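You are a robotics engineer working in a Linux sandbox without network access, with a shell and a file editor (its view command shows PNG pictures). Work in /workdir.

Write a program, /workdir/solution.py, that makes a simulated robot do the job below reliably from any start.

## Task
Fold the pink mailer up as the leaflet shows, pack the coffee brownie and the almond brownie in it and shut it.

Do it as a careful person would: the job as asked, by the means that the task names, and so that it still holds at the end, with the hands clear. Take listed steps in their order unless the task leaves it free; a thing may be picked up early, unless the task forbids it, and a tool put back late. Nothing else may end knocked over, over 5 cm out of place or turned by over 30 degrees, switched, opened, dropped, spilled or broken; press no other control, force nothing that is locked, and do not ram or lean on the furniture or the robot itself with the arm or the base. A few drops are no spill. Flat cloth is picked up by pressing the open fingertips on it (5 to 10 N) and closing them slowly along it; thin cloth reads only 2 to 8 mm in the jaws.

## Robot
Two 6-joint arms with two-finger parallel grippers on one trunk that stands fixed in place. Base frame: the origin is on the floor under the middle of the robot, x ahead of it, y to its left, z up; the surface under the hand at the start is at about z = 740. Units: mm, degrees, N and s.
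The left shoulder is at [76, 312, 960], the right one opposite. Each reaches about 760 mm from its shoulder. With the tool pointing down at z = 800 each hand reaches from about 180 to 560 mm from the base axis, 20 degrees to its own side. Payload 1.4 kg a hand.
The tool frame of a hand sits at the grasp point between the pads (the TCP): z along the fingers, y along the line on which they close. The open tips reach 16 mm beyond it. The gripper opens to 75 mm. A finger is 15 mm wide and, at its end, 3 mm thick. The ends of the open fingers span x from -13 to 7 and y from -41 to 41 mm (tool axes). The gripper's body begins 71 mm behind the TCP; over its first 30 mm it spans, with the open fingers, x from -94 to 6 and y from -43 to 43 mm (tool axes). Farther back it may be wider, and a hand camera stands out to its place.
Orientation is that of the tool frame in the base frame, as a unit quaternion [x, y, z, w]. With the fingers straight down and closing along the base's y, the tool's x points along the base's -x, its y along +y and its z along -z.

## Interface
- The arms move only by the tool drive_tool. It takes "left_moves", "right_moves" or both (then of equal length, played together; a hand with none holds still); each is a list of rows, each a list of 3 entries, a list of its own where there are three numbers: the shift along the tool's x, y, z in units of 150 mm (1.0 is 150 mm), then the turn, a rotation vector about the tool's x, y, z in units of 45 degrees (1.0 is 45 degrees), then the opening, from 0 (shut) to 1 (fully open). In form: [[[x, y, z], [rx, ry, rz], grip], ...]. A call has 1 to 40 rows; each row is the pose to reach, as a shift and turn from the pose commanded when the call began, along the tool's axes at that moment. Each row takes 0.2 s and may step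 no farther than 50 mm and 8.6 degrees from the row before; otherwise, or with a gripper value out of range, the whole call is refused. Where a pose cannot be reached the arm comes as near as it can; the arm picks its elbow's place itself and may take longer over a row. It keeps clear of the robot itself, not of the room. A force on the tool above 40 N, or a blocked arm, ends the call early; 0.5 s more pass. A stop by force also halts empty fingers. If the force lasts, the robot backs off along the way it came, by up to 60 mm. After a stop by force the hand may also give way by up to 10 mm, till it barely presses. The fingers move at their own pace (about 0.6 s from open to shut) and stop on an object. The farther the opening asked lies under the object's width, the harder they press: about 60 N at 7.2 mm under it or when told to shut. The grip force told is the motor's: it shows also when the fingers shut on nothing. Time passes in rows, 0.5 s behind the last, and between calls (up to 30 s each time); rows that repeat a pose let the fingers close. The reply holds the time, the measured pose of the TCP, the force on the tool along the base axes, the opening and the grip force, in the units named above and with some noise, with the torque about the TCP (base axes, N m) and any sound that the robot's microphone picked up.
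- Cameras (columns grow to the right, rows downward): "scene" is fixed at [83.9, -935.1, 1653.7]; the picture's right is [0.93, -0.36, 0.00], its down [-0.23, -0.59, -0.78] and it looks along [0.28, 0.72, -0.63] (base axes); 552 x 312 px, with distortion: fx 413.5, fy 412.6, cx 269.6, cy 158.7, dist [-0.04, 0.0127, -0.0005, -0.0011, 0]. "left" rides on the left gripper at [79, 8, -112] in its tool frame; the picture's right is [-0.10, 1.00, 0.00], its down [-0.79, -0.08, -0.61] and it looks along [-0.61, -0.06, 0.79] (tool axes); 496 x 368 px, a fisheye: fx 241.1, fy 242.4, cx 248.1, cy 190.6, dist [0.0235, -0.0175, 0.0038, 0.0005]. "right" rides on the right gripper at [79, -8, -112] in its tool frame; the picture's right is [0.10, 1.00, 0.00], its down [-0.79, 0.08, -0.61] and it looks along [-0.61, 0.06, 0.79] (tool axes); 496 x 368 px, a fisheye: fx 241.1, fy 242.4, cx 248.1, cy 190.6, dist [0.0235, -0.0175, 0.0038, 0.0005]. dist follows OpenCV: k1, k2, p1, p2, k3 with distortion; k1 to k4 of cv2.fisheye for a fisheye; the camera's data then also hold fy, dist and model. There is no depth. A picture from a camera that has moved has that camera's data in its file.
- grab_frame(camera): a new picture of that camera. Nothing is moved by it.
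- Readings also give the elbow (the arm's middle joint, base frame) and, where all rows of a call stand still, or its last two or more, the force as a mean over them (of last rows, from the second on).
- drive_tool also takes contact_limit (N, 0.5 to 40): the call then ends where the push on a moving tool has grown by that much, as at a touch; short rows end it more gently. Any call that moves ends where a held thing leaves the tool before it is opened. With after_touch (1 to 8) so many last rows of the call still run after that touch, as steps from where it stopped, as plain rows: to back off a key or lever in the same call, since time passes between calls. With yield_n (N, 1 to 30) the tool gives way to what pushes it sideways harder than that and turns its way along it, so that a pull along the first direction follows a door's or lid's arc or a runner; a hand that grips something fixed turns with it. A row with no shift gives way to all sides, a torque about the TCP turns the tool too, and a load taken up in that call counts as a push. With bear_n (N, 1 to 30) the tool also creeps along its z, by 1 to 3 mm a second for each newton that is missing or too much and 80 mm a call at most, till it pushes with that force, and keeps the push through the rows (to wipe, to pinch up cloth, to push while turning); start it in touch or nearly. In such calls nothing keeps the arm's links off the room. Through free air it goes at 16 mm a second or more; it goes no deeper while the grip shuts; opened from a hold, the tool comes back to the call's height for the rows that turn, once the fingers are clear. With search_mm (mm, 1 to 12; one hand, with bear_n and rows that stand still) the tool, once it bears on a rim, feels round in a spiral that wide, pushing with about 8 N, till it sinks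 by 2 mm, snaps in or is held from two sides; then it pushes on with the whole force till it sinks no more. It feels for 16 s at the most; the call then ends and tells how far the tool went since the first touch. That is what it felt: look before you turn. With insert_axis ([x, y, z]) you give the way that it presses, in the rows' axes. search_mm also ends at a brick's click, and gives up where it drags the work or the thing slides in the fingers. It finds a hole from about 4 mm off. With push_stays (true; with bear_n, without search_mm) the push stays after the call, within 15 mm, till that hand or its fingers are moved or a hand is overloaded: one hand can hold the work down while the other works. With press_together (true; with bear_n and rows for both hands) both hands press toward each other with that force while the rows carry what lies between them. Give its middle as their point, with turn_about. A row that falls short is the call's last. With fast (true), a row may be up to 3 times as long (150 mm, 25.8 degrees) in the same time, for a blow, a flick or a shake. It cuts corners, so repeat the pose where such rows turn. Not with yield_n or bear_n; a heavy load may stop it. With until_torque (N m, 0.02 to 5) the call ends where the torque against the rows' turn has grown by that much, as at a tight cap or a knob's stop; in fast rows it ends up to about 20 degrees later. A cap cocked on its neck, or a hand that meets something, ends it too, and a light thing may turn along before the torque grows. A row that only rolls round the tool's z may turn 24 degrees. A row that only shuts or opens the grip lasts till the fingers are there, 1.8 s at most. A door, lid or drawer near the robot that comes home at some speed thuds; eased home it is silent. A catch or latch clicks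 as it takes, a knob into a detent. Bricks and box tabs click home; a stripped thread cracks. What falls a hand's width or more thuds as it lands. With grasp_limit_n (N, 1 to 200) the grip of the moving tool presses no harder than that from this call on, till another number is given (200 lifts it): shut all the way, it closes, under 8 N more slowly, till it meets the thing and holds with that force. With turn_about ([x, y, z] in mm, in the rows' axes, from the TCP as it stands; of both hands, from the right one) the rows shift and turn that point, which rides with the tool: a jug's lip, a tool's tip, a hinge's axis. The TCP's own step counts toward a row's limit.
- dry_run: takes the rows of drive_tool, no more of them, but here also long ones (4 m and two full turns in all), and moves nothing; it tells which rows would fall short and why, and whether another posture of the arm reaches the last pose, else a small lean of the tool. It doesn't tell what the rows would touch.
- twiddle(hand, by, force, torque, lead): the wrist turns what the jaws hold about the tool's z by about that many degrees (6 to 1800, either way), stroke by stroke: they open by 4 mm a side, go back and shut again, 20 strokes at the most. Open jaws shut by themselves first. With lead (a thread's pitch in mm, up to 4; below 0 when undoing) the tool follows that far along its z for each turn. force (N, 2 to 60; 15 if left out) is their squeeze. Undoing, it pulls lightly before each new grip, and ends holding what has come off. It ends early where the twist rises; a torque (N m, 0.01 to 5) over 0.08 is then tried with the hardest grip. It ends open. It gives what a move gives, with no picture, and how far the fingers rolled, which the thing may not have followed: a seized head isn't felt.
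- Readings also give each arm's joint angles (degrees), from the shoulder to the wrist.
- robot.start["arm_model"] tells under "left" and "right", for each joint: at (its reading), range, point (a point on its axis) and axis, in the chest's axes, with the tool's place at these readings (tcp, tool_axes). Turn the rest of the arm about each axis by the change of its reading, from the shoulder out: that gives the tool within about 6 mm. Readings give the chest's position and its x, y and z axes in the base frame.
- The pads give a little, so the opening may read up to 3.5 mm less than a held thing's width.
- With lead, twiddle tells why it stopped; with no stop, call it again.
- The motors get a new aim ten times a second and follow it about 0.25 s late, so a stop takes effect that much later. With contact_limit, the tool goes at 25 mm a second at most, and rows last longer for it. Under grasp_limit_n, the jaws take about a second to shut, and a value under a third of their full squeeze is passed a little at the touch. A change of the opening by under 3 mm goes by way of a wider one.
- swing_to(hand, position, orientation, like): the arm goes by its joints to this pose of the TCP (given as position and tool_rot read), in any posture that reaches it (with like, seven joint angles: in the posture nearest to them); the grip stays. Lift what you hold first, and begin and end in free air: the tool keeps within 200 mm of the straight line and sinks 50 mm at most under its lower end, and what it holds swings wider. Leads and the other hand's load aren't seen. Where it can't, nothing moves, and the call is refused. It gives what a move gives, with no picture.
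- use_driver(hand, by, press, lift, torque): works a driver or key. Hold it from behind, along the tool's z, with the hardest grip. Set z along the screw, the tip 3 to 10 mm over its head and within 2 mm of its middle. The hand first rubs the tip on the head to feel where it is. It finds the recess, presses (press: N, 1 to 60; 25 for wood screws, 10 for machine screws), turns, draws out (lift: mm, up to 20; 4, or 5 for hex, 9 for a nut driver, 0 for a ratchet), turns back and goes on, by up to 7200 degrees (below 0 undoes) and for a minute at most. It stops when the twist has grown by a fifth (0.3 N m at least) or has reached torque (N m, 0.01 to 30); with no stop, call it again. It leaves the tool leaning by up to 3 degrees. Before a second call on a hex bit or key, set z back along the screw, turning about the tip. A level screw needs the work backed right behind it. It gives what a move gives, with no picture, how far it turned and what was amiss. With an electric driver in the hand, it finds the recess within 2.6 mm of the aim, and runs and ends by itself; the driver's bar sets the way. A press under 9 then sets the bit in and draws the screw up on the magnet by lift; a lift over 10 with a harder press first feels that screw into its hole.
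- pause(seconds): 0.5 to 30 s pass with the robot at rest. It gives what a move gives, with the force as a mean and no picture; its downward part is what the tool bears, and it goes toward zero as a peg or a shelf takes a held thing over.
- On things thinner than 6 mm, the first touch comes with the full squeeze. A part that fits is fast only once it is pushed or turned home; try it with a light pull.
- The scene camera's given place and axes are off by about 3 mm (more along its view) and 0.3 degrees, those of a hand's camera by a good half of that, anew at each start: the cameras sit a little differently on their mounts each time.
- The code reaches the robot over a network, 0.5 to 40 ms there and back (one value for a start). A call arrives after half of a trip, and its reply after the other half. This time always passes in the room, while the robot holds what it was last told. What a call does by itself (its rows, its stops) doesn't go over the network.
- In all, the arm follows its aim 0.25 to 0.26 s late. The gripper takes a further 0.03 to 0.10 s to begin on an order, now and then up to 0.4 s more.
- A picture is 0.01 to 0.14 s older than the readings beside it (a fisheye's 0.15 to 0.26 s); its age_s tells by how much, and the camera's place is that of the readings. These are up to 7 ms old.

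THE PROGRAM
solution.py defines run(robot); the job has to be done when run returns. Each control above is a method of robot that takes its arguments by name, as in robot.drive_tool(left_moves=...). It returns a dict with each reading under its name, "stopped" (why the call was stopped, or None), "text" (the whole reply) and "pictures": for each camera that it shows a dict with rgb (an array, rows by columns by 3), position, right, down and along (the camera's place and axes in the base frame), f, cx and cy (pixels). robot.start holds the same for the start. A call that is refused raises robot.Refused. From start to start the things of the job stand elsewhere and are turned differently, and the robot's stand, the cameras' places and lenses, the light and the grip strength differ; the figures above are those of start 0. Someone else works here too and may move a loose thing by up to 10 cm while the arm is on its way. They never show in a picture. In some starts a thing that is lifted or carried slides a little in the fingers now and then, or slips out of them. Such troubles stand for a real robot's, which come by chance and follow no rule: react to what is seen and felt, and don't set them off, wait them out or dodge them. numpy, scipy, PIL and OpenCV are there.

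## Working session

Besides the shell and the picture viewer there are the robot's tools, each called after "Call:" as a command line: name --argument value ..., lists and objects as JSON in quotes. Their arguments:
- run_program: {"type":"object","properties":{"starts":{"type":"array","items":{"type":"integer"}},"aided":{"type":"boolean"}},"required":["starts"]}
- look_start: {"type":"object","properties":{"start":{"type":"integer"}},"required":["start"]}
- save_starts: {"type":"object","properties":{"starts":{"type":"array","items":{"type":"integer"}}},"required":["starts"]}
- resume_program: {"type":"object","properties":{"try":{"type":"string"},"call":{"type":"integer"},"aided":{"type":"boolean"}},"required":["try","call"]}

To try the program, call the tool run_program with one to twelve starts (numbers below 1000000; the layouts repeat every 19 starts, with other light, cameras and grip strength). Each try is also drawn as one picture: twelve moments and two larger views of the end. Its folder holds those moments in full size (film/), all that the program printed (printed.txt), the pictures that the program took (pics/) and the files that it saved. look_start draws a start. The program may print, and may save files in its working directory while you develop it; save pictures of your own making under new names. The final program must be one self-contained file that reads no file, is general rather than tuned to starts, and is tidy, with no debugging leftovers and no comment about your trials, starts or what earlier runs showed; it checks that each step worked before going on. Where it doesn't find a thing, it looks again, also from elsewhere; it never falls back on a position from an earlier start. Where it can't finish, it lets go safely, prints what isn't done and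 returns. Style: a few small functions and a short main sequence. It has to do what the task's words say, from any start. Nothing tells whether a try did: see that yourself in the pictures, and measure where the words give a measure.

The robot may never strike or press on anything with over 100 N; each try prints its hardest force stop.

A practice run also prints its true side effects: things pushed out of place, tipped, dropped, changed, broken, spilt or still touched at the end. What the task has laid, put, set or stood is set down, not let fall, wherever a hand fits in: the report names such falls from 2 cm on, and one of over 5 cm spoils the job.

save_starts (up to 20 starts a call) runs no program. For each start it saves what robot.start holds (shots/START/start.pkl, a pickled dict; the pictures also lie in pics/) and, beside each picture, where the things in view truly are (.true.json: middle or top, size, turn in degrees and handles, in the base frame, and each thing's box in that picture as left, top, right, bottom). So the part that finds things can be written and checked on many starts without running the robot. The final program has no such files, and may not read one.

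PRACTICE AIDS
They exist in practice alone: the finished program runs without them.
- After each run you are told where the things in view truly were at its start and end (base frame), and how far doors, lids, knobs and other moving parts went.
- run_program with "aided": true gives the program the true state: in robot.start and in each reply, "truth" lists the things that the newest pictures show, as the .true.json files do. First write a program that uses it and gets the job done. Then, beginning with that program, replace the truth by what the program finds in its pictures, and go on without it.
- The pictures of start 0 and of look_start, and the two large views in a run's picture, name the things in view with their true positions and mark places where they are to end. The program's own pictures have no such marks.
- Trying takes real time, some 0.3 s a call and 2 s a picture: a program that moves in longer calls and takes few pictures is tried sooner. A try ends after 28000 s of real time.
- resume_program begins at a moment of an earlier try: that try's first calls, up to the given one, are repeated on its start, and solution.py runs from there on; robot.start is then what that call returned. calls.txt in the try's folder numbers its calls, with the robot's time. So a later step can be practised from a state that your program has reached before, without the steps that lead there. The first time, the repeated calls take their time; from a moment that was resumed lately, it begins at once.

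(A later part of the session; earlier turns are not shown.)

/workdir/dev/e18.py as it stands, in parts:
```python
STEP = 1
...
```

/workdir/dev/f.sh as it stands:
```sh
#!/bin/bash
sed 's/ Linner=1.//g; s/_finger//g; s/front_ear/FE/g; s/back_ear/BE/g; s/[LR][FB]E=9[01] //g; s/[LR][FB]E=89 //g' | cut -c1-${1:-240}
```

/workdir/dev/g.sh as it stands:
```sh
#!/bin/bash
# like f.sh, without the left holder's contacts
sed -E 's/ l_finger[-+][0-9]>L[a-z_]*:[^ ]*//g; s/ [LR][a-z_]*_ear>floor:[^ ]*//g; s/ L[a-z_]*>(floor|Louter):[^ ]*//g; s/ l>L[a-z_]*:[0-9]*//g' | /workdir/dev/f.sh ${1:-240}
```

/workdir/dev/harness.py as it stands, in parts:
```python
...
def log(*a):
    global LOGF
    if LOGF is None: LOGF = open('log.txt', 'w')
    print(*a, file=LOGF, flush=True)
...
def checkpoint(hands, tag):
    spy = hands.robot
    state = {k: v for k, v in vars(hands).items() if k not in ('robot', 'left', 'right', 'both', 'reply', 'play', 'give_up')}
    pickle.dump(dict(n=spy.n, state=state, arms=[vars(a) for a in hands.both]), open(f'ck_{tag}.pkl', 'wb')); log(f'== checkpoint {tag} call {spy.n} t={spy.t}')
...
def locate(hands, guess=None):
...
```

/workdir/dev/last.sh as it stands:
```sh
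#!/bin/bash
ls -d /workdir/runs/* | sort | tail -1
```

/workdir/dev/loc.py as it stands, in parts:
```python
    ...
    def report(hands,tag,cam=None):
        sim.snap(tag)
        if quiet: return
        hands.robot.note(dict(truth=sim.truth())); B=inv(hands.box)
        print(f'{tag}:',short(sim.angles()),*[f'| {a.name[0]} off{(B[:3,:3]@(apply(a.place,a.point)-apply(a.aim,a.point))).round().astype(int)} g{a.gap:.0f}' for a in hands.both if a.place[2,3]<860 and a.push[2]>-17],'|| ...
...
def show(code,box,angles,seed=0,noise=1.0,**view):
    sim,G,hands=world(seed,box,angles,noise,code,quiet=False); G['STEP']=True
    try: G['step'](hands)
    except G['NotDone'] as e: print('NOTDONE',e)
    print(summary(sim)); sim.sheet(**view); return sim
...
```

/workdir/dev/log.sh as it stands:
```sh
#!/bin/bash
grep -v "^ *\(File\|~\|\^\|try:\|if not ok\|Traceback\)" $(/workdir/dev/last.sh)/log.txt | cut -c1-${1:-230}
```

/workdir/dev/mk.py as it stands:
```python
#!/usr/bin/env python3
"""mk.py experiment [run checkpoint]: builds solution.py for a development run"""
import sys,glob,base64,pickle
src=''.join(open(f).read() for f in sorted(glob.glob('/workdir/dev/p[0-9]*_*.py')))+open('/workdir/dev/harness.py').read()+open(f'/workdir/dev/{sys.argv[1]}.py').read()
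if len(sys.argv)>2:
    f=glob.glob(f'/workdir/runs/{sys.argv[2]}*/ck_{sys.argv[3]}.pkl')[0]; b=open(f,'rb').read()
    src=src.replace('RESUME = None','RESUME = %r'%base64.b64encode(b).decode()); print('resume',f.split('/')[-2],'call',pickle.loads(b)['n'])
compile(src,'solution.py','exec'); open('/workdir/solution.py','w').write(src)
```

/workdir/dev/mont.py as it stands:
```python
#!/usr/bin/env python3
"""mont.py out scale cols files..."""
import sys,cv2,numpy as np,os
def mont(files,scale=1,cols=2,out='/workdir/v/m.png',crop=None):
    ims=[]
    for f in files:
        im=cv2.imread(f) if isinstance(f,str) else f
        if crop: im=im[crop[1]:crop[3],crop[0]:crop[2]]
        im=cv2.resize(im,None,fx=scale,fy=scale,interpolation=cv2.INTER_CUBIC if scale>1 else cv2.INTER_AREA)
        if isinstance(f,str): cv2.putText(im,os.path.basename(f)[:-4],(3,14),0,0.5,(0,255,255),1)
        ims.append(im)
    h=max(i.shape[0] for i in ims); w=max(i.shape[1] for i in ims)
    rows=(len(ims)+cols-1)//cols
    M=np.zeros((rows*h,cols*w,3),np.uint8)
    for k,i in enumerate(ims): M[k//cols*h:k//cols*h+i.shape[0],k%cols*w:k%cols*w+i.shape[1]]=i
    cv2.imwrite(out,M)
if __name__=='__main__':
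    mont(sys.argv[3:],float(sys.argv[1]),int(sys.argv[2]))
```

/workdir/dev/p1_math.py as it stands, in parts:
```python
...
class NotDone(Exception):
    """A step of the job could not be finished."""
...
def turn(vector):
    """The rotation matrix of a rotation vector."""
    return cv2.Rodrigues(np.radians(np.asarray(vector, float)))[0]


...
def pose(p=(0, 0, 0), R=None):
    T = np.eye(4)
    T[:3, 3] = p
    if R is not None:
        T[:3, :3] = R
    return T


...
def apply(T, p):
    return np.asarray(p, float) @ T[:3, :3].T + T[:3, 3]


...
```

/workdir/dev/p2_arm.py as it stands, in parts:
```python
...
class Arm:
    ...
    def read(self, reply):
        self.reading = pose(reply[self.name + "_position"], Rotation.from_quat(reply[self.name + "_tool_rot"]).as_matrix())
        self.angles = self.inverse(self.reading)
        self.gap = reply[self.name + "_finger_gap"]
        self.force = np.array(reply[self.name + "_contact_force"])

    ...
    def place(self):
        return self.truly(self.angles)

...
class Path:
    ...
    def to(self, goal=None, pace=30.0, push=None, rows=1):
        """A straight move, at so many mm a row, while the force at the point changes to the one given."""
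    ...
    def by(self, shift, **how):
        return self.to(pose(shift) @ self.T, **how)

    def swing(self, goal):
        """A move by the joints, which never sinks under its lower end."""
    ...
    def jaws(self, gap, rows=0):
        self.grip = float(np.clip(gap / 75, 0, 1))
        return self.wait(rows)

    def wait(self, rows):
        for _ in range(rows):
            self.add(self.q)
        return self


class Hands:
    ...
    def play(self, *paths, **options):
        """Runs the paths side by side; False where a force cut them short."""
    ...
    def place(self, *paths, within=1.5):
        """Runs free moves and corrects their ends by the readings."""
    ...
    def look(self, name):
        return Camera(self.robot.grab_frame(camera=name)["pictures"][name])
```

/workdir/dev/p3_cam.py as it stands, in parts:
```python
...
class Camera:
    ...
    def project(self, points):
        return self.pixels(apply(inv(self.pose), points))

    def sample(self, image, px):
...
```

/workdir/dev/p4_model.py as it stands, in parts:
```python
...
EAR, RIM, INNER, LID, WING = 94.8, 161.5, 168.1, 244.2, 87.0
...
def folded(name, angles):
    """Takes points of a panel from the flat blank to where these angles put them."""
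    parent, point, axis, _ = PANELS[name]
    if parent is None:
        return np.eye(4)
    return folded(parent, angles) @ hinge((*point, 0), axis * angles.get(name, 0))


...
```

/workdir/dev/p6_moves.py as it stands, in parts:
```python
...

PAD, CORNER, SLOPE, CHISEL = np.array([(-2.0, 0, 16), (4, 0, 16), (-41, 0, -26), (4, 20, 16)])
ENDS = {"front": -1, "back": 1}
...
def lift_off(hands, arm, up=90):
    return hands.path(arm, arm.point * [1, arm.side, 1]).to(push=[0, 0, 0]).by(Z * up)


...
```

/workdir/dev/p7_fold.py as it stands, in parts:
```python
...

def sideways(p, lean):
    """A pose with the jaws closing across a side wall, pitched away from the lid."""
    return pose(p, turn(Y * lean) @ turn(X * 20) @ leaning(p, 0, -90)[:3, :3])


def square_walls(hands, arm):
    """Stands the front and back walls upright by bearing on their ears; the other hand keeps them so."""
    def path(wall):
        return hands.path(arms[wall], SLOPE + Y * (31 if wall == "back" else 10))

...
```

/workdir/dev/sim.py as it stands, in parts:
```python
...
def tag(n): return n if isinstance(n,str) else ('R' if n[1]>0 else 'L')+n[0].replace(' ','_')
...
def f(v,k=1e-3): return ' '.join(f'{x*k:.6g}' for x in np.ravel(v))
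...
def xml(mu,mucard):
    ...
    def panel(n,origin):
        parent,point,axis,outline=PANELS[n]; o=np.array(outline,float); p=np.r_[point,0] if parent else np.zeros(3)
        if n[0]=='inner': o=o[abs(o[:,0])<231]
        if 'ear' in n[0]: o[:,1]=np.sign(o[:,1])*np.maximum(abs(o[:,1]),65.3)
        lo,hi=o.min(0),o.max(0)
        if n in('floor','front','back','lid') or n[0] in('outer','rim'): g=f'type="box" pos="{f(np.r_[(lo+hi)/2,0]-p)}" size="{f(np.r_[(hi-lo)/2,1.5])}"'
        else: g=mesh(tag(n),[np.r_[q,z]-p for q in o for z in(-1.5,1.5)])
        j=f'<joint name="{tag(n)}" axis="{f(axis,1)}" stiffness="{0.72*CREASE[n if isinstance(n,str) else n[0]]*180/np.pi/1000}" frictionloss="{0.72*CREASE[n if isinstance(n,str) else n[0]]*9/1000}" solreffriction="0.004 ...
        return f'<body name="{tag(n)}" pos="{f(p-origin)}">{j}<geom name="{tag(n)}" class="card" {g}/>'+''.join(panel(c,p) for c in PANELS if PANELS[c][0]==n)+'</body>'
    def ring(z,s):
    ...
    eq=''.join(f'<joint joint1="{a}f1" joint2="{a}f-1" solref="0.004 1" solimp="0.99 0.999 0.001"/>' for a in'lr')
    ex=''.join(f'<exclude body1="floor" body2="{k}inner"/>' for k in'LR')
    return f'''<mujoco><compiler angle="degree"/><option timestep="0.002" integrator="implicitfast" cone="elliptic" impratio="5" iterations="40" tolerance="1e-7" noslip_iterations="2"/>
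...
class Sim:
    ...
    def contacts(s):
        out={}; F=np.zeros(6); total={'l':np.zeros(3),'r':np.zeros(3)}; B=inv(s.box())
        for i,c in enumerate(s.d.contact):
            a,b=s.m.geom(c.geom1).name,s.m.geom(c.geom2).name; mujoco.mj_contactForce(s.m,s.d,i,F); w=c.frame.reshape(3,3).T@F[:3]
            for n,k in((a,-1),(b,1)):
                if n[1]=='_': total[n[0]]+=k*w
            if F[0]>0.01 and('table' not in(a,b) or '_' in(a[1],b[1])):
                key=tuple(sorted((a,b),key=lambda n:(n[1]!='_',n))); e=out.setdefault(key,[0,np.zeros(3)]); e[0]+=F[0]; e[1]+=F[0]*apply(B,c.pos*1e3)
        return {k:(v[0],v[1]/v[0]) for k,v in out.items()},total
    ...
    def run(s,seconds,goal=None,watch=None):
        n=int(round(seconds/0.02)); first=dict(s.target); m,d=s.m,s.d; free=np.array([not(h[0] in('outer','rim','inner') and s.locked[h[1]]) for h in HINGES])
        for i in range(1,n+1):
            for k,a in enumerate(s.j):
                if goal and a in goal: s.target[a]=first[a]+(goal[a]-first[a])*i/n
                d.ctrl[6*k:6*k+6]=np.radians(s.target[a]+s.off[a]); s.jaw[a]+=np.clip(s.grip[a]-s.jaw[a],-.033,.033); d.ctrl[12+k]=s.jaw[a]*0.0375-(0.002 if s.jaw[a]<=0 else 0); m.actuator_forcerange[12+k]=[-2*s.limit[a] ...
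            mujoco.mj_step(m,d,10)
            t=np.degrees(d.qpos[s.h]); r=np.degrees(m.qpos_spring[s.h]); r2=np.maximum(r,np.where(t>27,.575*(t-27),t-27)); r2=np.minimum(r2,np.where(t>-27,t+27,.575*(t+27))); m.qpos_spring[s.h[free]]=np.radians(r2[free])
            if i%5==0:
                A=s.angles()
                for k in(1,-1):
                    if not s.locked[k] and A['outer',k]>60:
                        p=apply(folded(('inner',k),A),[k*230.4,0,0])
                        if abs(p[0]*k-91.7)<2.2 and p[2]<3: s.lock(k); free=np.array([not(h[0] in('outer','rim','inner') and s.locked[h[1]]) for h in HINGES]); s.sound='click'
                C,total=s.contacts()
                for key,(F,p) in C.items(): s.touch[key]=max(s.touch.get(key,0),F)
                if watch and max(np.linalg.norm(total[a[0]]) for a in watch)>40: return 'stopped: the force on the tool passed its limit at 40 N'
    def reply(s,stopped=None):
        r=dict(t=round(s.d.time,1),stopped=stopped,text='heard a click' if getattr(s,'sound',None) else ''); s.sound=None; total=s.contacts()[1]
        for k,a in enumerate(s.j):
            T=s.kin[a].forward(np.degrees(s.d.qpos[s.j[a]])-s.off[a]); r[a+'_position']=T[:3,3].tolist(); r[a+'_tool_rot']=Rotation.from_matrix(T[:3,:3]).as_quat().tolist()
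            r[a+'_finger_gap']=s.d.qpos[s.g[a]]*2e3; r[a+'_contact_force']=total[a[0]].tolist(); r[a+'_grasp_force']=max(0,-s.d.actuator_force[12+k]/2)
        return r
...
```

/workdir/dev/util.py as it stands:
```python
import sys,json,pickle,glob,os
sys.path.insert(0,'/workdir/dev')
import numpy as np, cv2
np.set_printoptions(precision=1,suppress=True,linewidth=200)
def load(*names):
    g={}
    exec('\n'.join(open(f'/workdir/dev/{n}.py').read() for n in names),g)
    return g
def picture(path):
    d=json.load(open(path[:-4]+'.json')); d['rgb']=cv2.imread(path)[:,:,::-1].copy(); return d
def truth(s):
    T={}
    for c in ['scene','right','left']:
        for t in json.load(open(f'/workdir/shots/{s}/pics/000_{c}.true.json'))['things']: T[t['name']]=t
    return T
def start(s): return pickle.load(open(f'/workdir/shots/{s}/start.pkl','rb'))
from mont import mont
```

View /workdir/v/m.png

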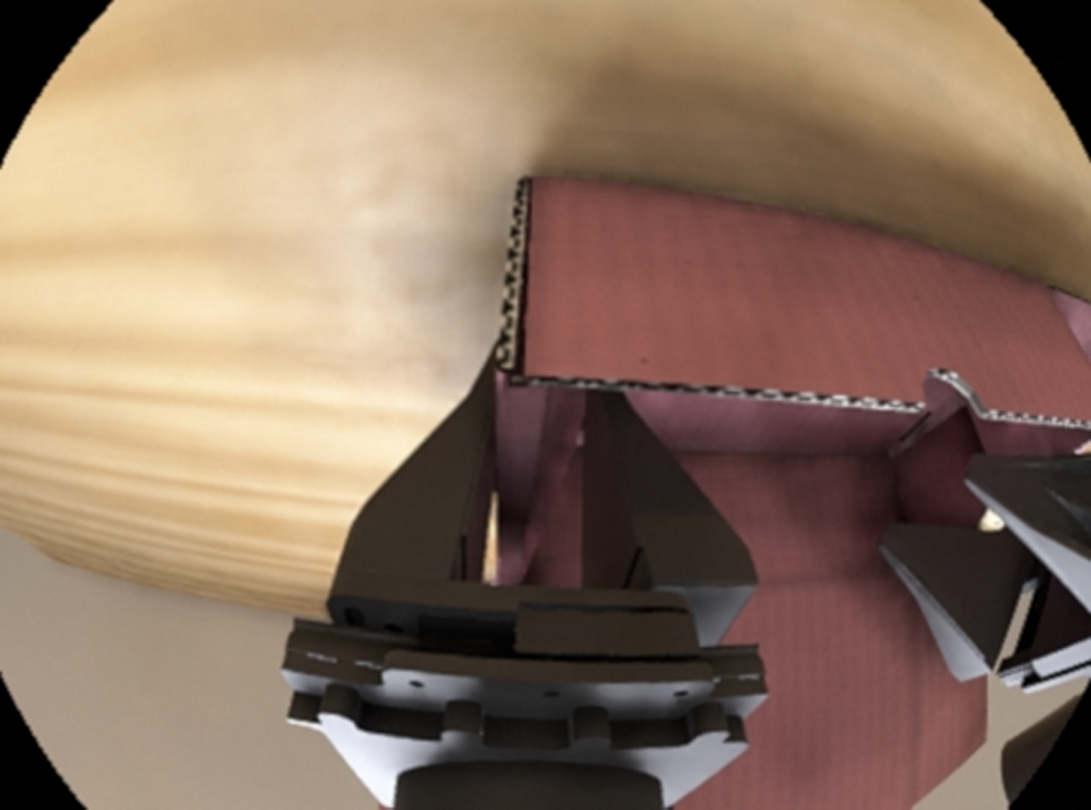

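```bash
cd /workdir; python3 - <<'E'
import sys; sys.path.insert(0,'dev')
from util import *
K=load('p1_math','p2_arm','p3_cam','p4_model')
S=pickle.load(open('runs/005_start17/shots.pkl','rb'))
ims=[]
for s in S:
    if s['cam']=='scene' or s['box'] is None: continue
    cam=K['Camera'](s['pic']); cam.pose=s['pose']
    for sg in (1,-1):
        u,v=np.meshgrid(np.arange(70,115,.2)*sg,np.arange(70,-70,-.35))
        P=K['apply'](s['box'],np.stack([u,v,np.full_like(u,1.5)],-1))
        px=cam.project(P); d=np.linalg.norm(P.mean((0,1))-cam.pose[:3,3])
        if (px>0).all() and (px<[496,368]).all(): ims.append((d,cam.sample(cam.rgb,px)[:,:,::-1].copy()))
ims.sort(key=lambda x:x[0]); print([int(d) for d,_ in ims])
mont([i for _,i in ims[:5]],1,5)
E
```

```text
[220, 220, 237, 237, 255, 256, 261, 262, 265, 267, 272, 274, 285, 288, 297, 299, 327, 328, 339, 340, 341, 341, 372, 374, 411, 412]
```

View /workdir/v/m.png

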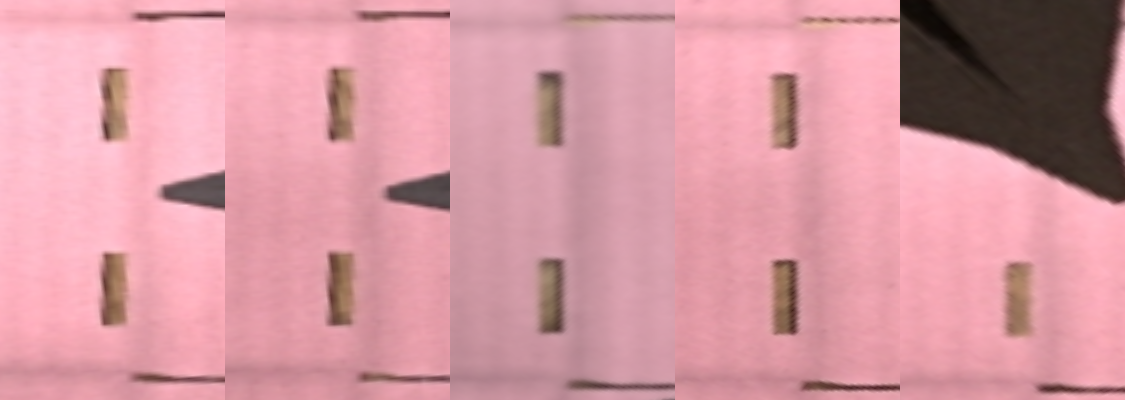

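```bash
cd /workdir; ls runs/027_start17 runs/026_start17; grep -v "^ *\(File\|~\|\^\)" runs/027_start17/log.txt | cut -c1-190 | tail -16;  grep -v "^ *\(File\|~\|\^\)" runs/026_start17/log.txt | cut -c1-190 | tail -18; cat dev/e17.py
```

```text
runs/026_start17:
calls.txt
ck_rolledright.pkl
ck_sideR.pkl
ck_square.pkl
film
film.png
log.txt
pics
printed.txt
shots.pkl
solution.py

runs/027_start17:
calls.txt
ck_pinched.pkl
ck_rolledright.pkl
ck_sideR.pkl
ck_square.pkl
film
film.png
log.txt
pics
printed.txt
shots.pkl
solution.py
#231 eased 60: Riw=93 Row=86 Rwt=43 | r tip(83,-17,37) off(1,-8,-7) F(-2,0,-1) g38/2N
    {'front wall': 88.8, 'back wall': 83.6, 'right outer wall': 86.0, 'right wall top': 42.8, 'right inner wall': 92.9}
#233 again: Riw=122 Row=90 Rwt=56 | r tip(93,-15,27) off(-3,-8,-6) F(0,0,-2) g12/1N
    {'front wall': 89.1, 'back wall': 83.5, 'right outer wall': 90.4, 'right wall top': 56.4, 'right inner wall': 121.6}
#236 eased 50: B=89 F=92 Riw=92 Row=86 Rwt=43 box=437,-2,-89,0 | r tip(83,-17,37) off(2,-7,-7) F(-2,0,-1) g39/2N
    {'front wall': 91.5, 'back wall': 88.8, 'right outer wall': 85.5, 'right wall top': 43.3, 'right inner wall': 91.8}
#238 again: Riw=123 Row=90 Rwt=54 | r tip(94,-16,27) off(-2,-9,-6) F(0,1,-2) g10/9N
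    {'front wall': 91.4, 'back wall': 89.0, 'right outer wall': 90.5, 'right wall top': 53.7, 'right inner wall': 123.3}
#240 pinched: Rwt=57 | r tip(95,-15,27) off(-1,-8,-7) F(0,0,-2) g8/43N
    {'front wall': 91.4, 'back wall': 89.0, 'right outer wall': 90.5, 'right wall top': 57.0, 'right inner wall': 122.4}
== checkpoint pinched call 240 t=481.6
#243 free: Rbe=86 Rfe=88 Riw=71 Row=51 Rwt=33 | l tip(-101,-3,59) off(-1,0,1) F(1,0,-21) g50/0N | r tip(91,0,131) off(-5,7,7) F(0,0,-2) g36/0N
  located 437.3 -2.4 -88.9 B=77 F=75 Lfe=91 Rbe=80
    {'front wall': 75.4, 'back wall': 76.7, 'right outer wall': 50.9, 'right wall top': 32.6, 'right inner wall': 70.8}
== checkpoint sideR call 245 t=487.8
wall 139 sim 487.8
#223 (28, 40): B=90 Lbe=82 Lfe=96 Low=3 Riw=38 Row=19 Rwt=11 box=437,-3,-89,3 | l tip(-106,5,54) off(-7,0,-6) F(2,0,-19) g58/3N | r tip(176,-7,63) off(3,1,-2) F(-2,0,1) g0/37N
#225 (38, 48): Rbe=85 Rfe=88 Riw=35 Row=41 Rwt=9 box=438,-3,-89,1 | r tip(160,-7,65) off(1,1,1) F(-1,0,0) g28/0N
#227 (48, 55): Low=1 Rbe=87 Riw=38 Row=53 box=438,-3,-89,0 | r tip(144,-7,61) off(1,1,5) F(-1,0,-1) g56/1N
#229 (66, 76): Rbe=89 Riw=36 Row=79 | r tip(104,-6,66) off(-2,2,9) F(-1,0,-2) g56/0N
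#231 (76, 90): Rfe=90 Riw=41 Row=90 Rwt=13 | r tip(91,-5,65) off(-3,2,10) F(-2,0,-3) g50/1N
#233 (84, 104): Riw=51 Rwt=35 | r tip(85,-5,58) off(-1,3,9) F(-4,1,-5) g43/3N
#235 (89, 120): Riw=58 Rwt=51 box=438,-2,-89,0 | r tip(83,-5,52) off(0,3,8) F(-5,1,-7) g38/3N
  #236 STOPPED stopped in row 3 (right hand): the held thing left the tool; the commanded pose is now the measured one
#237 (90, 136): Riw=63 Rwt=57 | l tip(-101,6,55) off(0,0,0) F(0,0,0) g58/0N | r tip(84,-4,49) off(0,0,0) F(0,0,0) g35/1N
#239 (90, 152): B=86 F=89 Lbe=80 Lfe=101 Riw=81 Rwt=68 box=438,9,-88,0 | l tip(-101,6,56) off(0,0,0) F(0,0,0) g58/0N | r tip(77,-3,43) off(-11,4,7) F(-1,0,-5) g23/2N
#241 (90, 168): Lfe=92 Riw=98 Rwt=71 box=438,11,-89,0 | l tip(-100,6,56) off(0,0,1) F(0,0,0) g58/0N | r tip(79,-5,36) off(-12,3,2) F(0,0,-3) g15/2N
#243 (90, 180): Riw=104 | l tip(-101,6,56) off(0,0,1) F(0,0,0) g58/0N | r tip(80,-5,35) off(-14,3,2) F(1,0,-4) g11/23N
== checkpoint rolledright call 244 t=467.0
#246 pinched: Lfe=90 Riw=110 box=438,10,-89,0 | l tip(-100,6,56) off(1,0,1) F(0,0,0) g58/0N | r tip(83,-5,35) off(-11,3,2) F(1,0,-4) g9/38N
#250 free: B=84 F=87 Lbe=74 Lfe=84 Rbe=82 Rfe=88 Riw=61 Rwt=38 box=435,2,-90,0 | l tip(-100,6,57) off(1,0,1) F(0,0,0) g58/0N | r tip(88,-4,129) off(-5,4,6) F(1,0,-2) g36/0N
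  located 435.3 1.6 -89.6 B=77 Rbe=80 Row=51
== checkpoint sideR call 252 t=473.5
wall 134 sim 473.5
STEP = 0
def experiment(hands):
    L, R = hands.both; locate(hands)
    traced(hands, 3, 'right'); hands.give_up = lambda: np.linalg.norm(apply(R.place, R.point) - apply(R.aim, R.point)) > 40
    push_front(hands, R); locate(hands)
    checkpoint(hands, 'front')
```

```bash
cd /workdir; sed -n '/^def sideways/,/^# ---- development/p' runs/027_start17/solution.py | sed -n '/^ROLL\|^CURL\|^PINCH/,$p' | head -50; head -12 runs/027_start17/log.txt | cut -c1-190
```

```text
ROLL = ((12, 28, 38, 0, 70, 0.2, -0.4), (28, 40, 34, 0, 76, 0.6, -0.4), (38, 48, 32, 28, 77, 0.8, -0.2), (48, 55, 31, 56, 78, 0.9, 0),
        (66, 76, 30, 56, 76, 1.6, 0.4), (76, 90, 30, 50, 59, 2, 1), (84, 104, 30, 45, 44, 2.4, 1.6), (89, 120, 30, 39, 31, 2.6, 2.4),
        (90, 136, 30, 32, 22, 2.6, 3), (90, 152, 30, 24, 14, 2.4, 3.4), (90, 168, 30, 16, 6, 2, 4), (90, 180, 30, 9, 0, 1, 4))


def roll(path, keys):
    for outer, bend, reach, gap, lean, inward, down in keys:
        angles = {("outer", 1): outer, ("rim", 1): bend / 2, ("inner", 1): bend / 2}
        touch = apply(folded(("inner", 1), angles), [INNER + reach, -8, -2])
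        path.jaws(gap).to(sideways(touch, lean) @ pose(-Y * gap / 2), push=[-inward, 0, -down], pace=16)
    return path


def roll_side(hands, arm):
    """Scoops a side up by its inner wall and pinches it over the ears till its tabs click."""
    hands.place(hands.path(arm, PAD).jaws(0).swing(sideways([270, -8, 80], 60)).to(sideways([255, -8, 30], 60)), within=3)
    hands.place(hands.path(arm, PAD).to(sideways([245, -8, 6], 60), pace=6))
    hands.play(roll(hands.path(arm, PAD).to(sideways([216, -8, 6], 60), pace=10), ROLL).wait(2), grasp_limit_n=20)
    report(hands, 'rolled', 'scene')
    checkpoint(hands, 'rolled' + arm.name)


def let_go(hands, *arms):
    hands.play(*[hands.path(arm, PAD).to(push=[0, 0, 0]).wait(1).jaws(36, 3) for arm in arms])
    hands.play(*[lift_off(hands, arm, 90) for arm in arms])
    report(hands, 'free', 'scene')

# ---- development harness
  located 437.1 -2.7 -88.9 F=64 Lbe=80 Lfe=91 Liw=16 Rbe=80 Rfe=88 Riw=17 box=437,-3,-89,0
#205 landed: B=54 F=66 Lid=-11 | l tip(-102,73,64) off(-2,4,-3) F(-1,-2,-4) g62/0N | r tip(96,-57,67) off(0,4,0) F(0,-1,-5) g0/8N
#207 squared: B=92 F=92 Lbe=71 Rfe=83 | l tip(-106,30,59) off(-6,2,1) F(3,-1,-13) g62/0N | r tip(99,-29,60) off(5,-1,2) F(-3,3,-14) g0/8N
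#210 pressed:  | l tip(-105,-4,58) off(-5,-1,1) F(2,1,-22) g48/1N | r tip(169,-25,107) off(6,3,0) F(-2,0,-1) g0/8N
    {'front wall': 92.2, 'back wall': 92.2, 'right outer wall': -0.0, 'right wall top': 0.7, 'right inner wall': None}
== checkpoint square call 210 t=438.4
#217 rolled: B=89 Lbe=81 Lfe=98 Rbe=90 Rfe=90 Riw=115 Row=90 Rwt=65 box=438,-3,-89,0 | r tip(94,-3,34) off(0,4,1) F(-1,-1,-4) g9/9N
== checkpoint rolledright call 217 t=455.2
    {'front wall': 91.4, 'back wall': 88.6, 'right outer wall': 90.2, 'right wall top': 64.7, 'right inner wall': 115.1}
#221 eased 52: B=86 F=90 Riw=87 Row=84 Rwt=46 | r tip(83,-12,39) off(2,-3,-4) F(-2,0,-1) g39/2N
    {'front wall': 89.7, 'back wall': 86.5, 'right outer wall': 84.1, 'right wall top': 45.5, 'right inner wall': 87.4}
#223 again: Riw=119 Row=90 Rwt=60 box=437,-3,-89,0 | r tip(94,-11,29) off(-2,-5,-4) F(0,0,-2) g9/3N
```

```bash
cd /workdir/dev; python3 - <<'E'
s=open('sim.py').read()
s=s.replace("""        j=f'<joint name="{tag(n)}" axis=""","""        more=''
        def block(name,a,b,extra=''): a,b=np.array(a,float),np.array(b,float); return f'<geom name="{name}" class="card" type="box" pos="{f(np.r_[(a+b)/2,0]-p)}" size="{f(np.r_[abs(b-a)/2,1.5])}" {extra}/>'
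        if n=='floor':
            g=f'type="box" size="{f([90,61.5,1.5])}"'
            more=''.join(block(f'floor{k}{i}',(k*u0,v0),(k*u1,v1)) for k in(1,-1) for i,(u0,u1,v0,v1) in enumerate([(95.2,98.3,-61.5,61.5),(90,95.2,-61.5,-46),(90,95.2,-20,20),(90,95.2,46,61.5)]))
        if n[0]=='inner': more=''.join(block(f'{tag(n)}tab{k}',(n[1]*222,k*22),(n[1]*232.6,k*43)) for k in(1,-1))
        j=f'<joint name="{tag(n)}" axis=""")
s=s.replace("""class="card" {g}/>'+''.join(panel""","""class="card" {g}/>'+more+''.join(panel""")
s=s.replace("if n[0]=='inner': o=o[abs(o[:,0])<231]","if n[0]=='inner': o=o[abs(o[:,0])<231]; o[:,0]=np.clip(o[:,0],-229.3,229.3)")
s=s.replace("""ex=''.join(f'<exclude body1="floor" body2="{k}inner"/>' for k in'LR')""","ex=''")
s=s.replace("if abs(p[0]*k-91.7)<2.2 and p[2]<3:","if abs(p[0]*k-91.7)<2.2 and A['rim',k]>83:")
s=s.replace("if F[0]>0.01 and('table' not in(a,b) or","a,b=[('floor' if x.startswith('floor') else x) for x in(a,b)]\n            if F[0]>0.01 and('table' not in(a,b) or")
open('sim.py','w').write(s)
s=open('p7_fold.py').read()
i=s.index('CURL = ')
s=s[:i]+'''ROLL = ((12, 28, 38, 0, 70, 20, 0.2, -0.4), (28, 40, 34, 0, 76, 30, 0.6, -0.4), (38, 48, 32, 28, 77, 38, 0.8, -0.2),
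        (48, 55, 31, 56, 78, 44, 0.9, 0), (66, 76, 30, 56, 76, 48, 1.6, 0.4), (76, 90, 30, 50, 59, 48, 2, 1),
        (84, 104, 30, 45, 44, 48, 2.4, 1.6), (89, 120, 30, 39, 31, 48, 2.6, 2.4), (90, 136, 32, 32, 22, 48, 2.6, 2.5),
        (90, 152, 34, 24, 14, 48, 2.4, 2.5), (90, 168, 36, 16, 6, 48, 2, 2.5), (90, 180, 38, 8, 0, 48, 1, 2.5))


def roll(path, keys):
    for outer, bend, reach, gap, lean, pitch, inward, down in keys:
        angles = {("outer", 1): outer, ("rim", 1): bend / 2, ("inner", 1): bend / 2}
        touch = apply(folded(("inner", 1), angles), [INNER + reach, pitch * 1.3 - 34, -2])
        path.jaws(gap).to(sideways(touch, lean, pitch) @ pose(-Y * gap / 2), push=[-inward, 0, -down], pace=16)
    return path


def steps(hands, arm, path, keys):
    if not STEP:
        return hands.play(roll(path, keys).wait(2), grasp_limit_n=12)
    for key in keys:
        hands.play(roll(path, [key]).wait(1), grasp_limit_n=12); path = hands.path(arm, PAD); report(hands, str(key[:2]), 'scene')


def roll_side(hands, arm):
    """Scoops a side up by its inner wall, pinches it over the ears and bears on its rim till its tabs click."""
    hands.place(hands.path(arm, PAD).jaws(0).swing(sideways([270, -8, 80], 60)).to(sideways([255, -8, 30], 60)), within=3)
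    hands.place(hands.path(arm, PAD).to(sideways([245, -8, 6], 60), pace=6))
    steps(hands, arm, hands.path(arm, PAD).to(sideways([216, -8, 6], 60), pace=10), ROLL)
    report(hands, 'rolled', 'scene')
    checkpoint(hands, 'rolled' + arm.name)
    press_rim(hands, arm)


def press_rim(hands, arm):
    path = hands.path(arm, HEEL)
    hands.play(path.by(Z * (65 - path.T[2, 3]), push=-Z * 10, pace=4).to(push=-Z * 28).wait(2), grasp_limit_n=6)
    report(hands, 'rim pressed', 'scene')


def let_go(hands, *arms):
    hands.play(*[hands.path(arm, PAD).to(push=[0, 0, 0]).wait(1).jaws(30, 3) for arm in arms])
    hands.play(*[lift_off(hands, arm, 90) for arm in arms])
    report(hands, 'free', 'scene')
'''
s=s.replace("def sideways(p, lean):","def sideways(p, lean, pitch=20):").replace("turn(X * 20) @ leaning","turn(X * pitch) @ leaning")
open('p7_fold.py','w').write(s)
s=open('p6_moves.py').read()
s=s.replace("PAD, CORNER, SLOPE, CHISEL = np.array([(-2.0, 0, 16), (4, 0, 16), (-41, 0, -26), (4, 20, 16)])","PAD, CORNER, SLOPE, CHISEL, HEEL = np.array([(-2.0, 0, 16), (4, 0, 16), (-41, 0, -26), (4, 20, 16), (6, 0, -71)])")
open('p6_moves.py','w').write(s)
E
cat > /tmp/a6.py <<'E'
import sys; sys.path.insert(0,'/workdir/dev')
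from loc import *
code='''
def step(hands):
    global report,STEP
    r=report; report=lambda *a: None
    arm=hands.right; square_walls(hands,arm); hands.play(hands.path(hands.left,SLOPE).jaws(57,3)); report=r
    roll_side(hands,arm)
'''
show(code,(436,-2,-90),{'back':56,'inner':16,'front':65,'front ear':89,'back ear':80},eye=(450,-450,300))
E
python3 /tmp/a6.py 2>&1 | /workdir/dev/g.sh 260
```

```text
(12, 28): F=88 B=90 lid=-3 RFE=88 RBE=80 Router=14 Rrim=5 Rinner=22 LFE=93 LBE=79 Lwing=-3 | r off[ 0 -1  0] g-1 || r+0>Rinner:0.5@193,-15,40
(28, 40): F=89 B=89 RFE=88 RBE=81 Router=26 Rrim=16 Rinner=37 LFE=93 LBE=79 Lwing=-3 | r off[-1 -4 -1] g-1 || RBE>Router:1.6@106,4,5 r+0>Rinner:1.8@168,-4,66
(38, 48): F=89 B=88 RFE=88 RBE=81 Router=29 Rrim=20 Rinner=54 LFE=93 LBE=80 Lwing=-3 | r off[-1 -4  0] g28 || RBE>Router:0.4@106,4,6 r+0>Rinner:1.2@150,5,79
  #19 STOPPED stopped: the force on the tool passed its limit at 40 N
(48, 55): F=88 B=88 RFE=88 RBE=80 Router=24 Rrim=22 Rinner=55 LFE=93 LBE=82 Lwing=-3 | l off[0 0 0] g57 | r off[0 0 0] g56 || r+0>Rinner:0.8@150,12,91
  #20 STOPPED stopped: the force on the tool passed its limit at 40 N
(66, 76): F=75 B=77 lid=-3 RFE=88 RBE=80 Router=17 Rrim=25 Rinner=62 LFE=97 LBE=86 Lwing=-3 | l off[0 0 0] g57 | r off[0 0 0] g56 || r+0>Rinner:0.8@150,15,83
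(76, 90): F=74 B=75 lid=-3 RFE=88 RBE=80 Router=25 Rrim=25 Rinner=71 LFE=93 LBE=84 Lwing=-3 | l off[0 0 1] g57 | r off[1 6 7] g50 || r+0>Rinner:0.9@131,12,83 r-0>Rinner:1.4@158,10,37
(84, 104): F=74 B=74 lid=-3 RFE=88 RBE=80 Router=20 Rrim=27 Rinner=89 LFE=92 LBE=83 Lwing=-3 | l off[0 1 2] g57 | r off[-4  2  4] g45 || r+0>Rinner:1.1@122,11,68 r-0>Rinner:0.5@157,9,34
(89, 120): F=74 B=74 lid=-3 RFE=88 RBE=80 Router=14 Rrim=28 Rinner=106 LFE=92 LBE=82 Lwing=-3 | l off[0 1 2] g57 | r off[-7 -2  1] g39 || r+0>Rinner:1.3@116,9,52
(90, 136): F=74 B=74 lid=-3 RFE=88 RBE=80 Router=8 Rrim=31 Rinner=113 LFE=92 LBE=81 Lwing=-3 | l off[0 1 2] g57 | r off[-11  -3   1] g32 || r+0>Rinner:1.3@113,8,42
(90, 152): F=74 B=74 lid=-3 RFE=88 RBE=80 Rrim=31 Rinner=119 LFE=92 LBE=81 Lwing=-3 | l off[0 1 2] g57 | r off[-14  -3   2] g24 || r+0>Rinner:1.4@116,8,35
(90, 168): F=74 B=74 lid=-3 RFE=88 RBE=80 Rrim=29 Rinner=124 LFE=92 LBE=81 Lwing=-3 | l off[0 1 2] g57 | r off[-15  -2   2] g16 || r+0>Rinner:1.7@124,8,27
(90, 180): F=74 B=74 lid=-3 RFE=88 RBE=80 Rrim=26 Rinner=121 LFE=92 LBE=81 Lwing=-3 | l off[0 1 2] g57 | r off[-8  0  2] g8 || r+0>Rinner:1.8@139,10,23
rolled: F=74 B=74 lid=-3 RFE=88 RBE=80 Rrim=26 Rinner=121 LFE=92 LBE=81 Lwing=-3 | l off[0 1 2] g57 | r off[-8  0  2] g8 || r+0>Rinner:1.8@139,10,23
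rim pressed: F=74 B=74 lid=-3 RFE=88 RBE=80 Rrim=26 Rinner=154 LFE=92 LBE=81 Lwing=-3 | l off[0 1 2] g57 || Rinner>Router:11.7@162,-0,1 Rinnertab1>Router:2.2@113,32,1 Rinnertab-1>Router:2.2@113,-33,1 r+0>Rinner:11.8@143,9,4 r-0>Rinner:9.3@154,8,4
F=74 B=74 lid=-3 RFE=88 RBE=80 Rrim=26 Rinner=154 LFE=92 LBE=81 Lwing=-3 | moved -59,4,5  STOPSTOP t41 limit0 | l>LBE:12 r>RFE:14 l>LFE:15 r>Rinnertab-1:1 r>Rinner:14 r_wrist>table:54
```

```bash
cd /workdir/dev; python3 - <<'E'
s=open('p7_fold.py').read()
i=s.index('ROLL = '); j=s.index('def roll(')
s=s[:i]+'''ROLL = ((12, 28, 38, 0, 68, 20, 0.2, -0.4), (28, 40, 34, 0, 74, 20, 0.6, -0.4), (38, 48, 32, 28, 76, 20, 0.8, -0.2),
        (48, 55, 31, 56, 76, 20, 0.9, 0), (66, 76, 30, 56, 73, 24, 1.6, 0.4), (76, 90, 30, 50, 58, 32, 2, 1),
        (84, 104, 30, 45, 44, 40, 2.4, 1.6), (89, 120, 30, 39, 31, 45, 2.6, 2.4), (90, 136, 32, 32, 22, 48, 2.6, 2.5),
        (90, 152, 34, 24, 14, 48, 2.4, 2.5), (90, 168, 36, 16, 6, 48, 2, 2.5), (90, 180, 38, 8, 0, 48, 1, 2.5))


'''+s[j:]
s=s.replace("pitch * 1.3 - 34","24").replace("[270, -8, 80]","[270, 24, 80]").replace("[255, -8, 30]","[255, 24, 30]").replace("[245, -8, 6]","[245, 24, 6]").replace("[216, -8, 6]","[216, 24, 6]")
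open('p7_fold.py','w').write(s)
E
python3 /tmp/a6.py 2>&1 | /workdir/dev/g.sh 260
```

```text
(12, 28): F=88 B=90 lid=-3 RFE=88 RBE=80 Router=14 Rrim=5 Rinner=22 LFE=93 LBE=79 Lwing=-3 | r off[ 0 -1  0] g-1 || r+0>Rinner:0.6@193,17,40
(28, 40): F=89 B=88 RFE=88 RBE=81 Router=26 Rrim=13 Rinner=35 LFE=94 LBE=80 Lwing=-3 | r off[ 0 -1 -1] g-1 || RBE>Router:1.7@106,4,5 r+0>Rinner:0.8@170,17,65
(38, 48): F=89 B=88 RFE=88 RBE=82 Router=34 Rrim=18 Rinner=45 LFE=93 LBE=80 Lwing=-3 | r off[-1 -2  0] g28 || RBE>Router:1.5@104,4,6 r+0>Rinner:0.7@152,16,79
(48, 55): F=89 B=88 RFE=88 RBE=83 Router=40 Rrim=19 Rinner=56 LFE=93 LBE=79 Lwing=-3 | r off[ 0 -1  1] g56 || RBE>Router:1.0@103,4,6 r+0>Rinner:0.8@134,16,85
(66, 76): F=89 B=88 RFE=88 RBE=87 Router=66 Rrim=18 Rinner=61 LFE=93 LBE=79 Lwing=-3 | r off[ 1 -3  1] g56 || RBE>Router:0.6@99,3,6 r-0>Router:2.3@114,15,31 r+0>Rinner:0.9@98,15,85
(76, 90): F=89 B=88 Router=87 Rrim=18 Rinner=60 LFE=92 LBE=79 Lwing=-3 | r off[-2 -3  3] g50 || RFE>Router:0.2@97,-3,4 RBE>Router:0.5@97,3,6 r-0>Router:2.7@102,15,35 r+0>Rinner:1.9@76,15,78
(84, 104): F=89 B=88 Router=90 Rrim=27 Rinner=74 LFE=92 LBE=79 Lwing=-3 | r off[ 1 -2  2] g45 || RFE>Router:0.9@96,-45,61 RBE>Router:1.6@96,46,61 r-0>Router:4.0@100,16,33 r+0>Rinner:2.1@67,16,65
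(89, 120): F=89 B=88 Router=90 Rrim=32 Rinner=92 LFE=92 LBE=79 Lwing=-3 | r off[3 0 1] g39 || RFE>Router:0.7@96,-45,61 RBE>Router:1.0@96,46,61 r-0>Router:4.3@100,18,31 r+0>Rinner:2.0@66,18,51
(90, 136): F=89 B=88 Router=90 Rrim=35 Rinner=105 LFE=92 LBE=79 Lwing=-3 | r off[4 0 2] g32 || RBE>Router:1.1@96,46,61 r-0>Router:4.1@100,18,30 r+0>Rinner:1.9@69,19,41
(90, 152): F=89 B=88 Router=90 Rrim=36 Rinner=119 LFE=92 LBE=79 Lwing=-3 | r off[4 1 3] g24 || RFE>Router:0.3@96,-15,53 RBE>Router:0.6@96,17,54 r-0>Router:4.9@100,19,28 r+0>Rinner:2.0@76,19,34
(90, 168): F=89 B=89 Router=90 Rrim=43 Rinner=124 LFE=92 LBE=79 Lwing=-3 | r off[3 2 5] g16 || RFE>Router:2.7@96,-51,61 RFE>Rinner:3.7@93,-59,62 RBE>Router:5.1@96,54,62 RBE>Rinner:4.1@93,59,62 r-0>Router:5.3@100,20,28 r+0>Rinner:2.6@83,20,29
(90, 180): F=89 B=89 Router=91 Rrim=58 Rinner=121 LFE=93 LBE=79 Lwing=-3 | r off[2 2 6] g9 || RFE>Router:15.0@96,-57,62 RFE>Rinner:13.2@93,-59,62 RBE>Router:29.9@96,45,61 RBE>Rinner:27.2@93,44,61 r-0>Router:1.1@99,22,54 r-1>Router:4.7@99,12,63 r-2>Router:3.6@9
rolled: F=89 B=89 Router=91 Rrim=58 Rinner=121 LFE=93 LBE=79 Lwing=-3 | r off[2 2 6] g9 || RFE>Router:15.0@96,-57,62 RFE>Rinner:13.2@93,-59,62 RBE>Router:29.9@96,45,61 RBE>Rinner:27.2@93,44,61 r-0>Router:1.1@99,22,54 r-1>Router:4.7@99,12,63 r-2>Router:3.6@99,-
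rim pressed: F=89 B=89 Router=90 Rrim=65 Rinner=114 LFE=93 LBE=79 Lwing=-3 || Rinnertab1>floor:5.0@90,32,1 Rinnertab-1>floor:5.0@90,-33,1 RFE>Router:1.2@96,-46,61 RBE>Router:1.5@96,46,61 r-3>Router:9.1@99,-38,63 r_body>Rrim:26.6@92,-46,67 r+0>Rinner:2.9@90,21,
F=89 B=89 Router=90 Rrim=65 Rinner=114 LFE=93 LBE=79 Lwing=-3 | moved 1,3,-0   t41 limit0 | l>LBE:12 r>RFE:14 l>LFE:15 r>Rinner:9 r>Router:14 r_body>Rrim:27
```

```bash
cd /workdir/dev; python3 - <<'E'
s=open('p7_fold.py').read()
i=s.index('def press_rim'); j=s.index('def let_go')
s=s[:i]+'''def press_rim(hands, arm):
    path = hands.path(arm, HEEL)
    hands.play(path.by(Z * (66 - path.T[2, 3]), push=-Z * 8, pace=4).wait(1))
    report(hands, 'rim 8', 'scene')
    for force in (16, 24, 32):
        hands.play(hands.path(arm, HEEL).to(push=-Z * force).wait(1))
        report(hands, f'rim {force}', 'scene')


'''+s[j:]
open('p7_fold.py','w').write(s)
E
cat > e19.py <<'E'
STEP = 0
def need(ok):
    if not ok: raise NotDone('step failed')
def now(hands): log('   ', [hands.robot.fresh.get(k, {}).get('now') for k in ('front wall', 'back wall', 'right outer wall', 'right wall top', 'right inner wall')])
def experiment(hands):
    L, R = hands.both; arm = R
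    roll_side(hands, R); now(hands)
    hands.look('right')
    checkpoint(hands, 'pinched')
    let_go(hands, R); hands.play(lift_off(hands, L)); locate(hands); now(hands)
    checkpoint(hands, 'sideR')
E
cd ..; python3 dev/mk.py e19 027 square
```

```text
resume 027_start17 call 210
```

Call:
resume_program --try "027_start17" --call 210 --aided true

```text
start 17: the program ran to its end; ended at 464 s after 18 calls; force stops 0; side effects: none; picture: runs/030_start17/film.png
truly, at the start (base frame, mm): pink mailer middle [384.0, -31.0, 741.0], turned -90.0 degrees; coffee brownie middle [540.0, 257.0, 750.0], turned 69.0 degrees; pink mailer inside top [388.0, -31.0, 743.0], turned -90.0 degrees; almond brownie middle [364.0, -406.0, 750.0], turned -140.0 degrees; pink mailer right front ear middle [293.0, -154.0, 741.0], turned to -0.0 degrees (shut 90.0, open 0.0); pink mailer right outer wall middle [385.0, -161.0, 741.0], turned to 0.0 degrees (shut 90.0, open 0.0); pink mailer right wall top middle [385.0, -196.0, 741.0], turned to 0.0 degrees (shut 90.0, open 0.0); pink mailer right inner wall middle [385.0, -231.0, 741.0], turned to 0.0 degrees (shut 90.0, open 0.0); pink mailer front wall middle [291.0, -32.0, 741.0], turned to 0.0 degrees (shut 90.0, open 0.0); pink mailer right back ear middle [476.0, -153.0, 741.0], turned to 0.0 degrees (shut 90.0, open 0.0); pink mailer back wall middle [477.0, -31.0, 741.0], turned to -0.0 degrees (shut 90.0, open 0.0); pink mailer left front ear middle [291.0, 90.0, 741.0], turned to -0.0 degrees (shut 90.0, open 0.0); pink mailer left outer wall middle [383.0, 99.0, 741.0], turned to 0.0 degrees (shut 90.0, open 0.0); pink mailer right lid wing middle [570.0, -141.0, 741.0], turned to 0.0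 degrees (shut 90.0, open 0.0); pink mailer left inner wall middle [382.0, 168.0, 741.0], turned to 0.0 degrees (shut 90.0, open 0.0); pink mailer lid middle [568.0, -30.0, 741.0], turned to -0.0 degrees (shut 90.0, open 0.0)
truly, at the end (base frame, mm): pink mailer middle [441.0, -12.0, 741.0], turned -87.0 degrees; coffee brownie middle [540.0, 257.0, 750.0], turned 69.0 degrees; pink mailer inside top [445.0, -11.0, 743.0], turned -87.0 degrees; almond brownie middle [364.0, -406.0, 750.0], turned -140.0 degrees; pink mailer right inner wall middle [446.0, -122.0, 811.0], turned to 72.1 degrees (shut 90.0, open 0.0); pink mailer right wall top middle [448.0, -149.0, 794.0], turned to 30.6 degrees (shut 90.0, open 0.0); pink mailer right back ear middle [488.0, -109.0, 777.0], turned to 79.7 degrees (shut 90.0, open 0.0); pink mailer right lid wing middle [547.0, -117.0, 858.0], turned to 1.1 degrees (shut 90.0, open 0.0); pink mailer right outer wall middle [447.0, -130.0, 766.0], turned to 51.4 degrees (shut 90.0, open 0.0); pink mailer right front ear middle [403.0, -110.0, 778.0], turned to 87.8 degrees (shut 90.0, open 0.0); pink mailer left lid wing middle [536.0, 104.0, 858.0], turned to 0.0 degrees (shut 90.0, open 0.0); pink mailer lid middle [541.0, -7.0, 857.0], turned to -11.2 degrees (shut 90.0, open 0.0); pink mailer back wall middle [509.0, -8.0, 772.0], turned to 76.7 degrees (shut 90.0, open 0.0); pink mailer left front ear middle [392.0, 89.0, 777.0], turned to 73.2 degrees (shut 90.0, open 0.0); pink mailer left back ear middle [479.0, 95.0, 777.0], turned to 68.9 degrees (shut 90.0, open 0.0); pink mailer front wall middle [372.0, -15.0, 772.0], turned to 75.4 degrees (shut 90.0, open 0.0)
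truly, parts that move: pink mailer right front ear turns from 90 (shut) to 0 (open) degrees: -0 at the start, -0 to 90.2 on the way, 87.8 at the end; pink mailer right outer wall turns from 90 (shut) to 0 (open) degrees: 0 at the start, 0 to 90.5 on the way, 51.4 at the end; pink mailer right wall top turns from 90 (shut) to 0 (open) degrees: 0 at the start, 0 to 58.3 on the way, 30.6 at the end; pink mailer right inner wall turns from 90 (shut) to 0 (open) degrees: 0 at the start, 0 to 129.8 on the way, 72.1 at the end; pink mailer front wall turns from 90 (shut) to 0 (open) degrees: 0 at the start, 0 to 92.2 on the way, 75.4 at the end; pink mailer right back ear turns from 90 (shut) to 0 (open) degrees: 0 at the start, 0 to 90.2 on the way, 79.7 at the end; pink mailer back wall turns from 90 (shut) to 0 (open) degrees: -0 at the start, -0 to 92.2 on the way, 76.7 at the end; pink mailer left front ear turns from 90 (shut) to 0 (open) degrees: -0 at the start, -0 to 99.9 on the way, 73.2 at the end
```

```bash
cd /workdir; dev/log.sh 220
```

```text
#214 rolled: B=89 F=92 Lbe=82 Lfe=100 Lid=-11 Rbe=90 Rfe=90 Riw=130 Row=90 Rwt=37 box=438,-1,-88,0 | r tip(89,35,39) off(-4,11,14) F(-1,1,-6) g14/10N
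== checkpoint rolledright call 214 t=452.3
#216 rim 8: Riw=128 Rwt=43 | r tip(91,-35,79) off(-3,10,13) F(-1,1,-14) g14/9N
#218 rim 16: Riw=124 Rwt=55 | r tip(92,-37,70) off(-1,9,4) F(0,-3,-15) g9/29N
#220 rim 24: Riw=122 Rwt=58 | r tip(94,-40,68) off(1,6,2) F(0,-3,-22) g8/38N
  #221 STOPPED stopped in row 4 (right hand): the arm was blocked; the commanded pose is now the measured one
#222 rim 32: Lfe=94 | l tip(-99,-3,61) off(0,0,0) F(0,0,0) g48/0N | r tip(91,-36,72) off(0,0,0) F(0,0,0) g8/38N
    [91.4, 89.0, 90.4, 58.3, 121.2]
== checkpoint pinched call 223 t=458.9
#226 free: B=79 F=89 Lbe=69 Lfe=74 Rbe=80 Rfe=88 Riw=72 Row=52 Rwt=31 box=441,-12,-87,0 | l tip(-98,-3,62) off(1,0,1) F(0,0,0) g48/0N | r tip(97,33,109) off(5,-5,-6) F(0,0,1) g30/0N
  located 440.8 -12.0 -87.1 B=77 F=75
    [75.4, 76.7, 51.4, 30.6, 72.1]
== checkpoint sideR call 228 t=464.0
wall 51 sim 464.0
```

```bash
cd /workdir/dev; cat > e20.py <<'E'
STEP = 0
def now(hands): log('   ', [hands.robot.fresh.get(k, {}).get('now') for k in ('front wall', 'back wall', 'right outer wall', 'right wall top', 'right inner wall')])
def experiment(hands):
    L, R = hands.both; arm = R
    def go(tag, gap, force, lean, z=66):
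        path = hands.path(arm, HEEL)
        hands.play(path.jaws(gap).to(sideways([95.5, -42, z], lean, 48), push=-Z * force, pace=8).wait(3)); report(hands, tag, 'scene'); now(hands)
        return 'click' in hands.reply['text'] or hands.robot.fresh.get('right wall top', {}).get('now', 0) > 85
    go('a', 16, 10, -2)
    go('b', 13, 22, -4) or go('c', 10, 22, -4) or go('d', 13, 24, -8) or go('e', 10, 24, -8) or go('f', 13, 24, 0) or go('g', 9.5, 26, 0)
    hands.look('right')
    checkpoint(hands, 'pinched')
    let_go(hands, R); locate(hands); now(hands)
E
cd ..; python3 dev/mk.py e20 030 rolledright
```

```text
resume 030_start17 call 214
```

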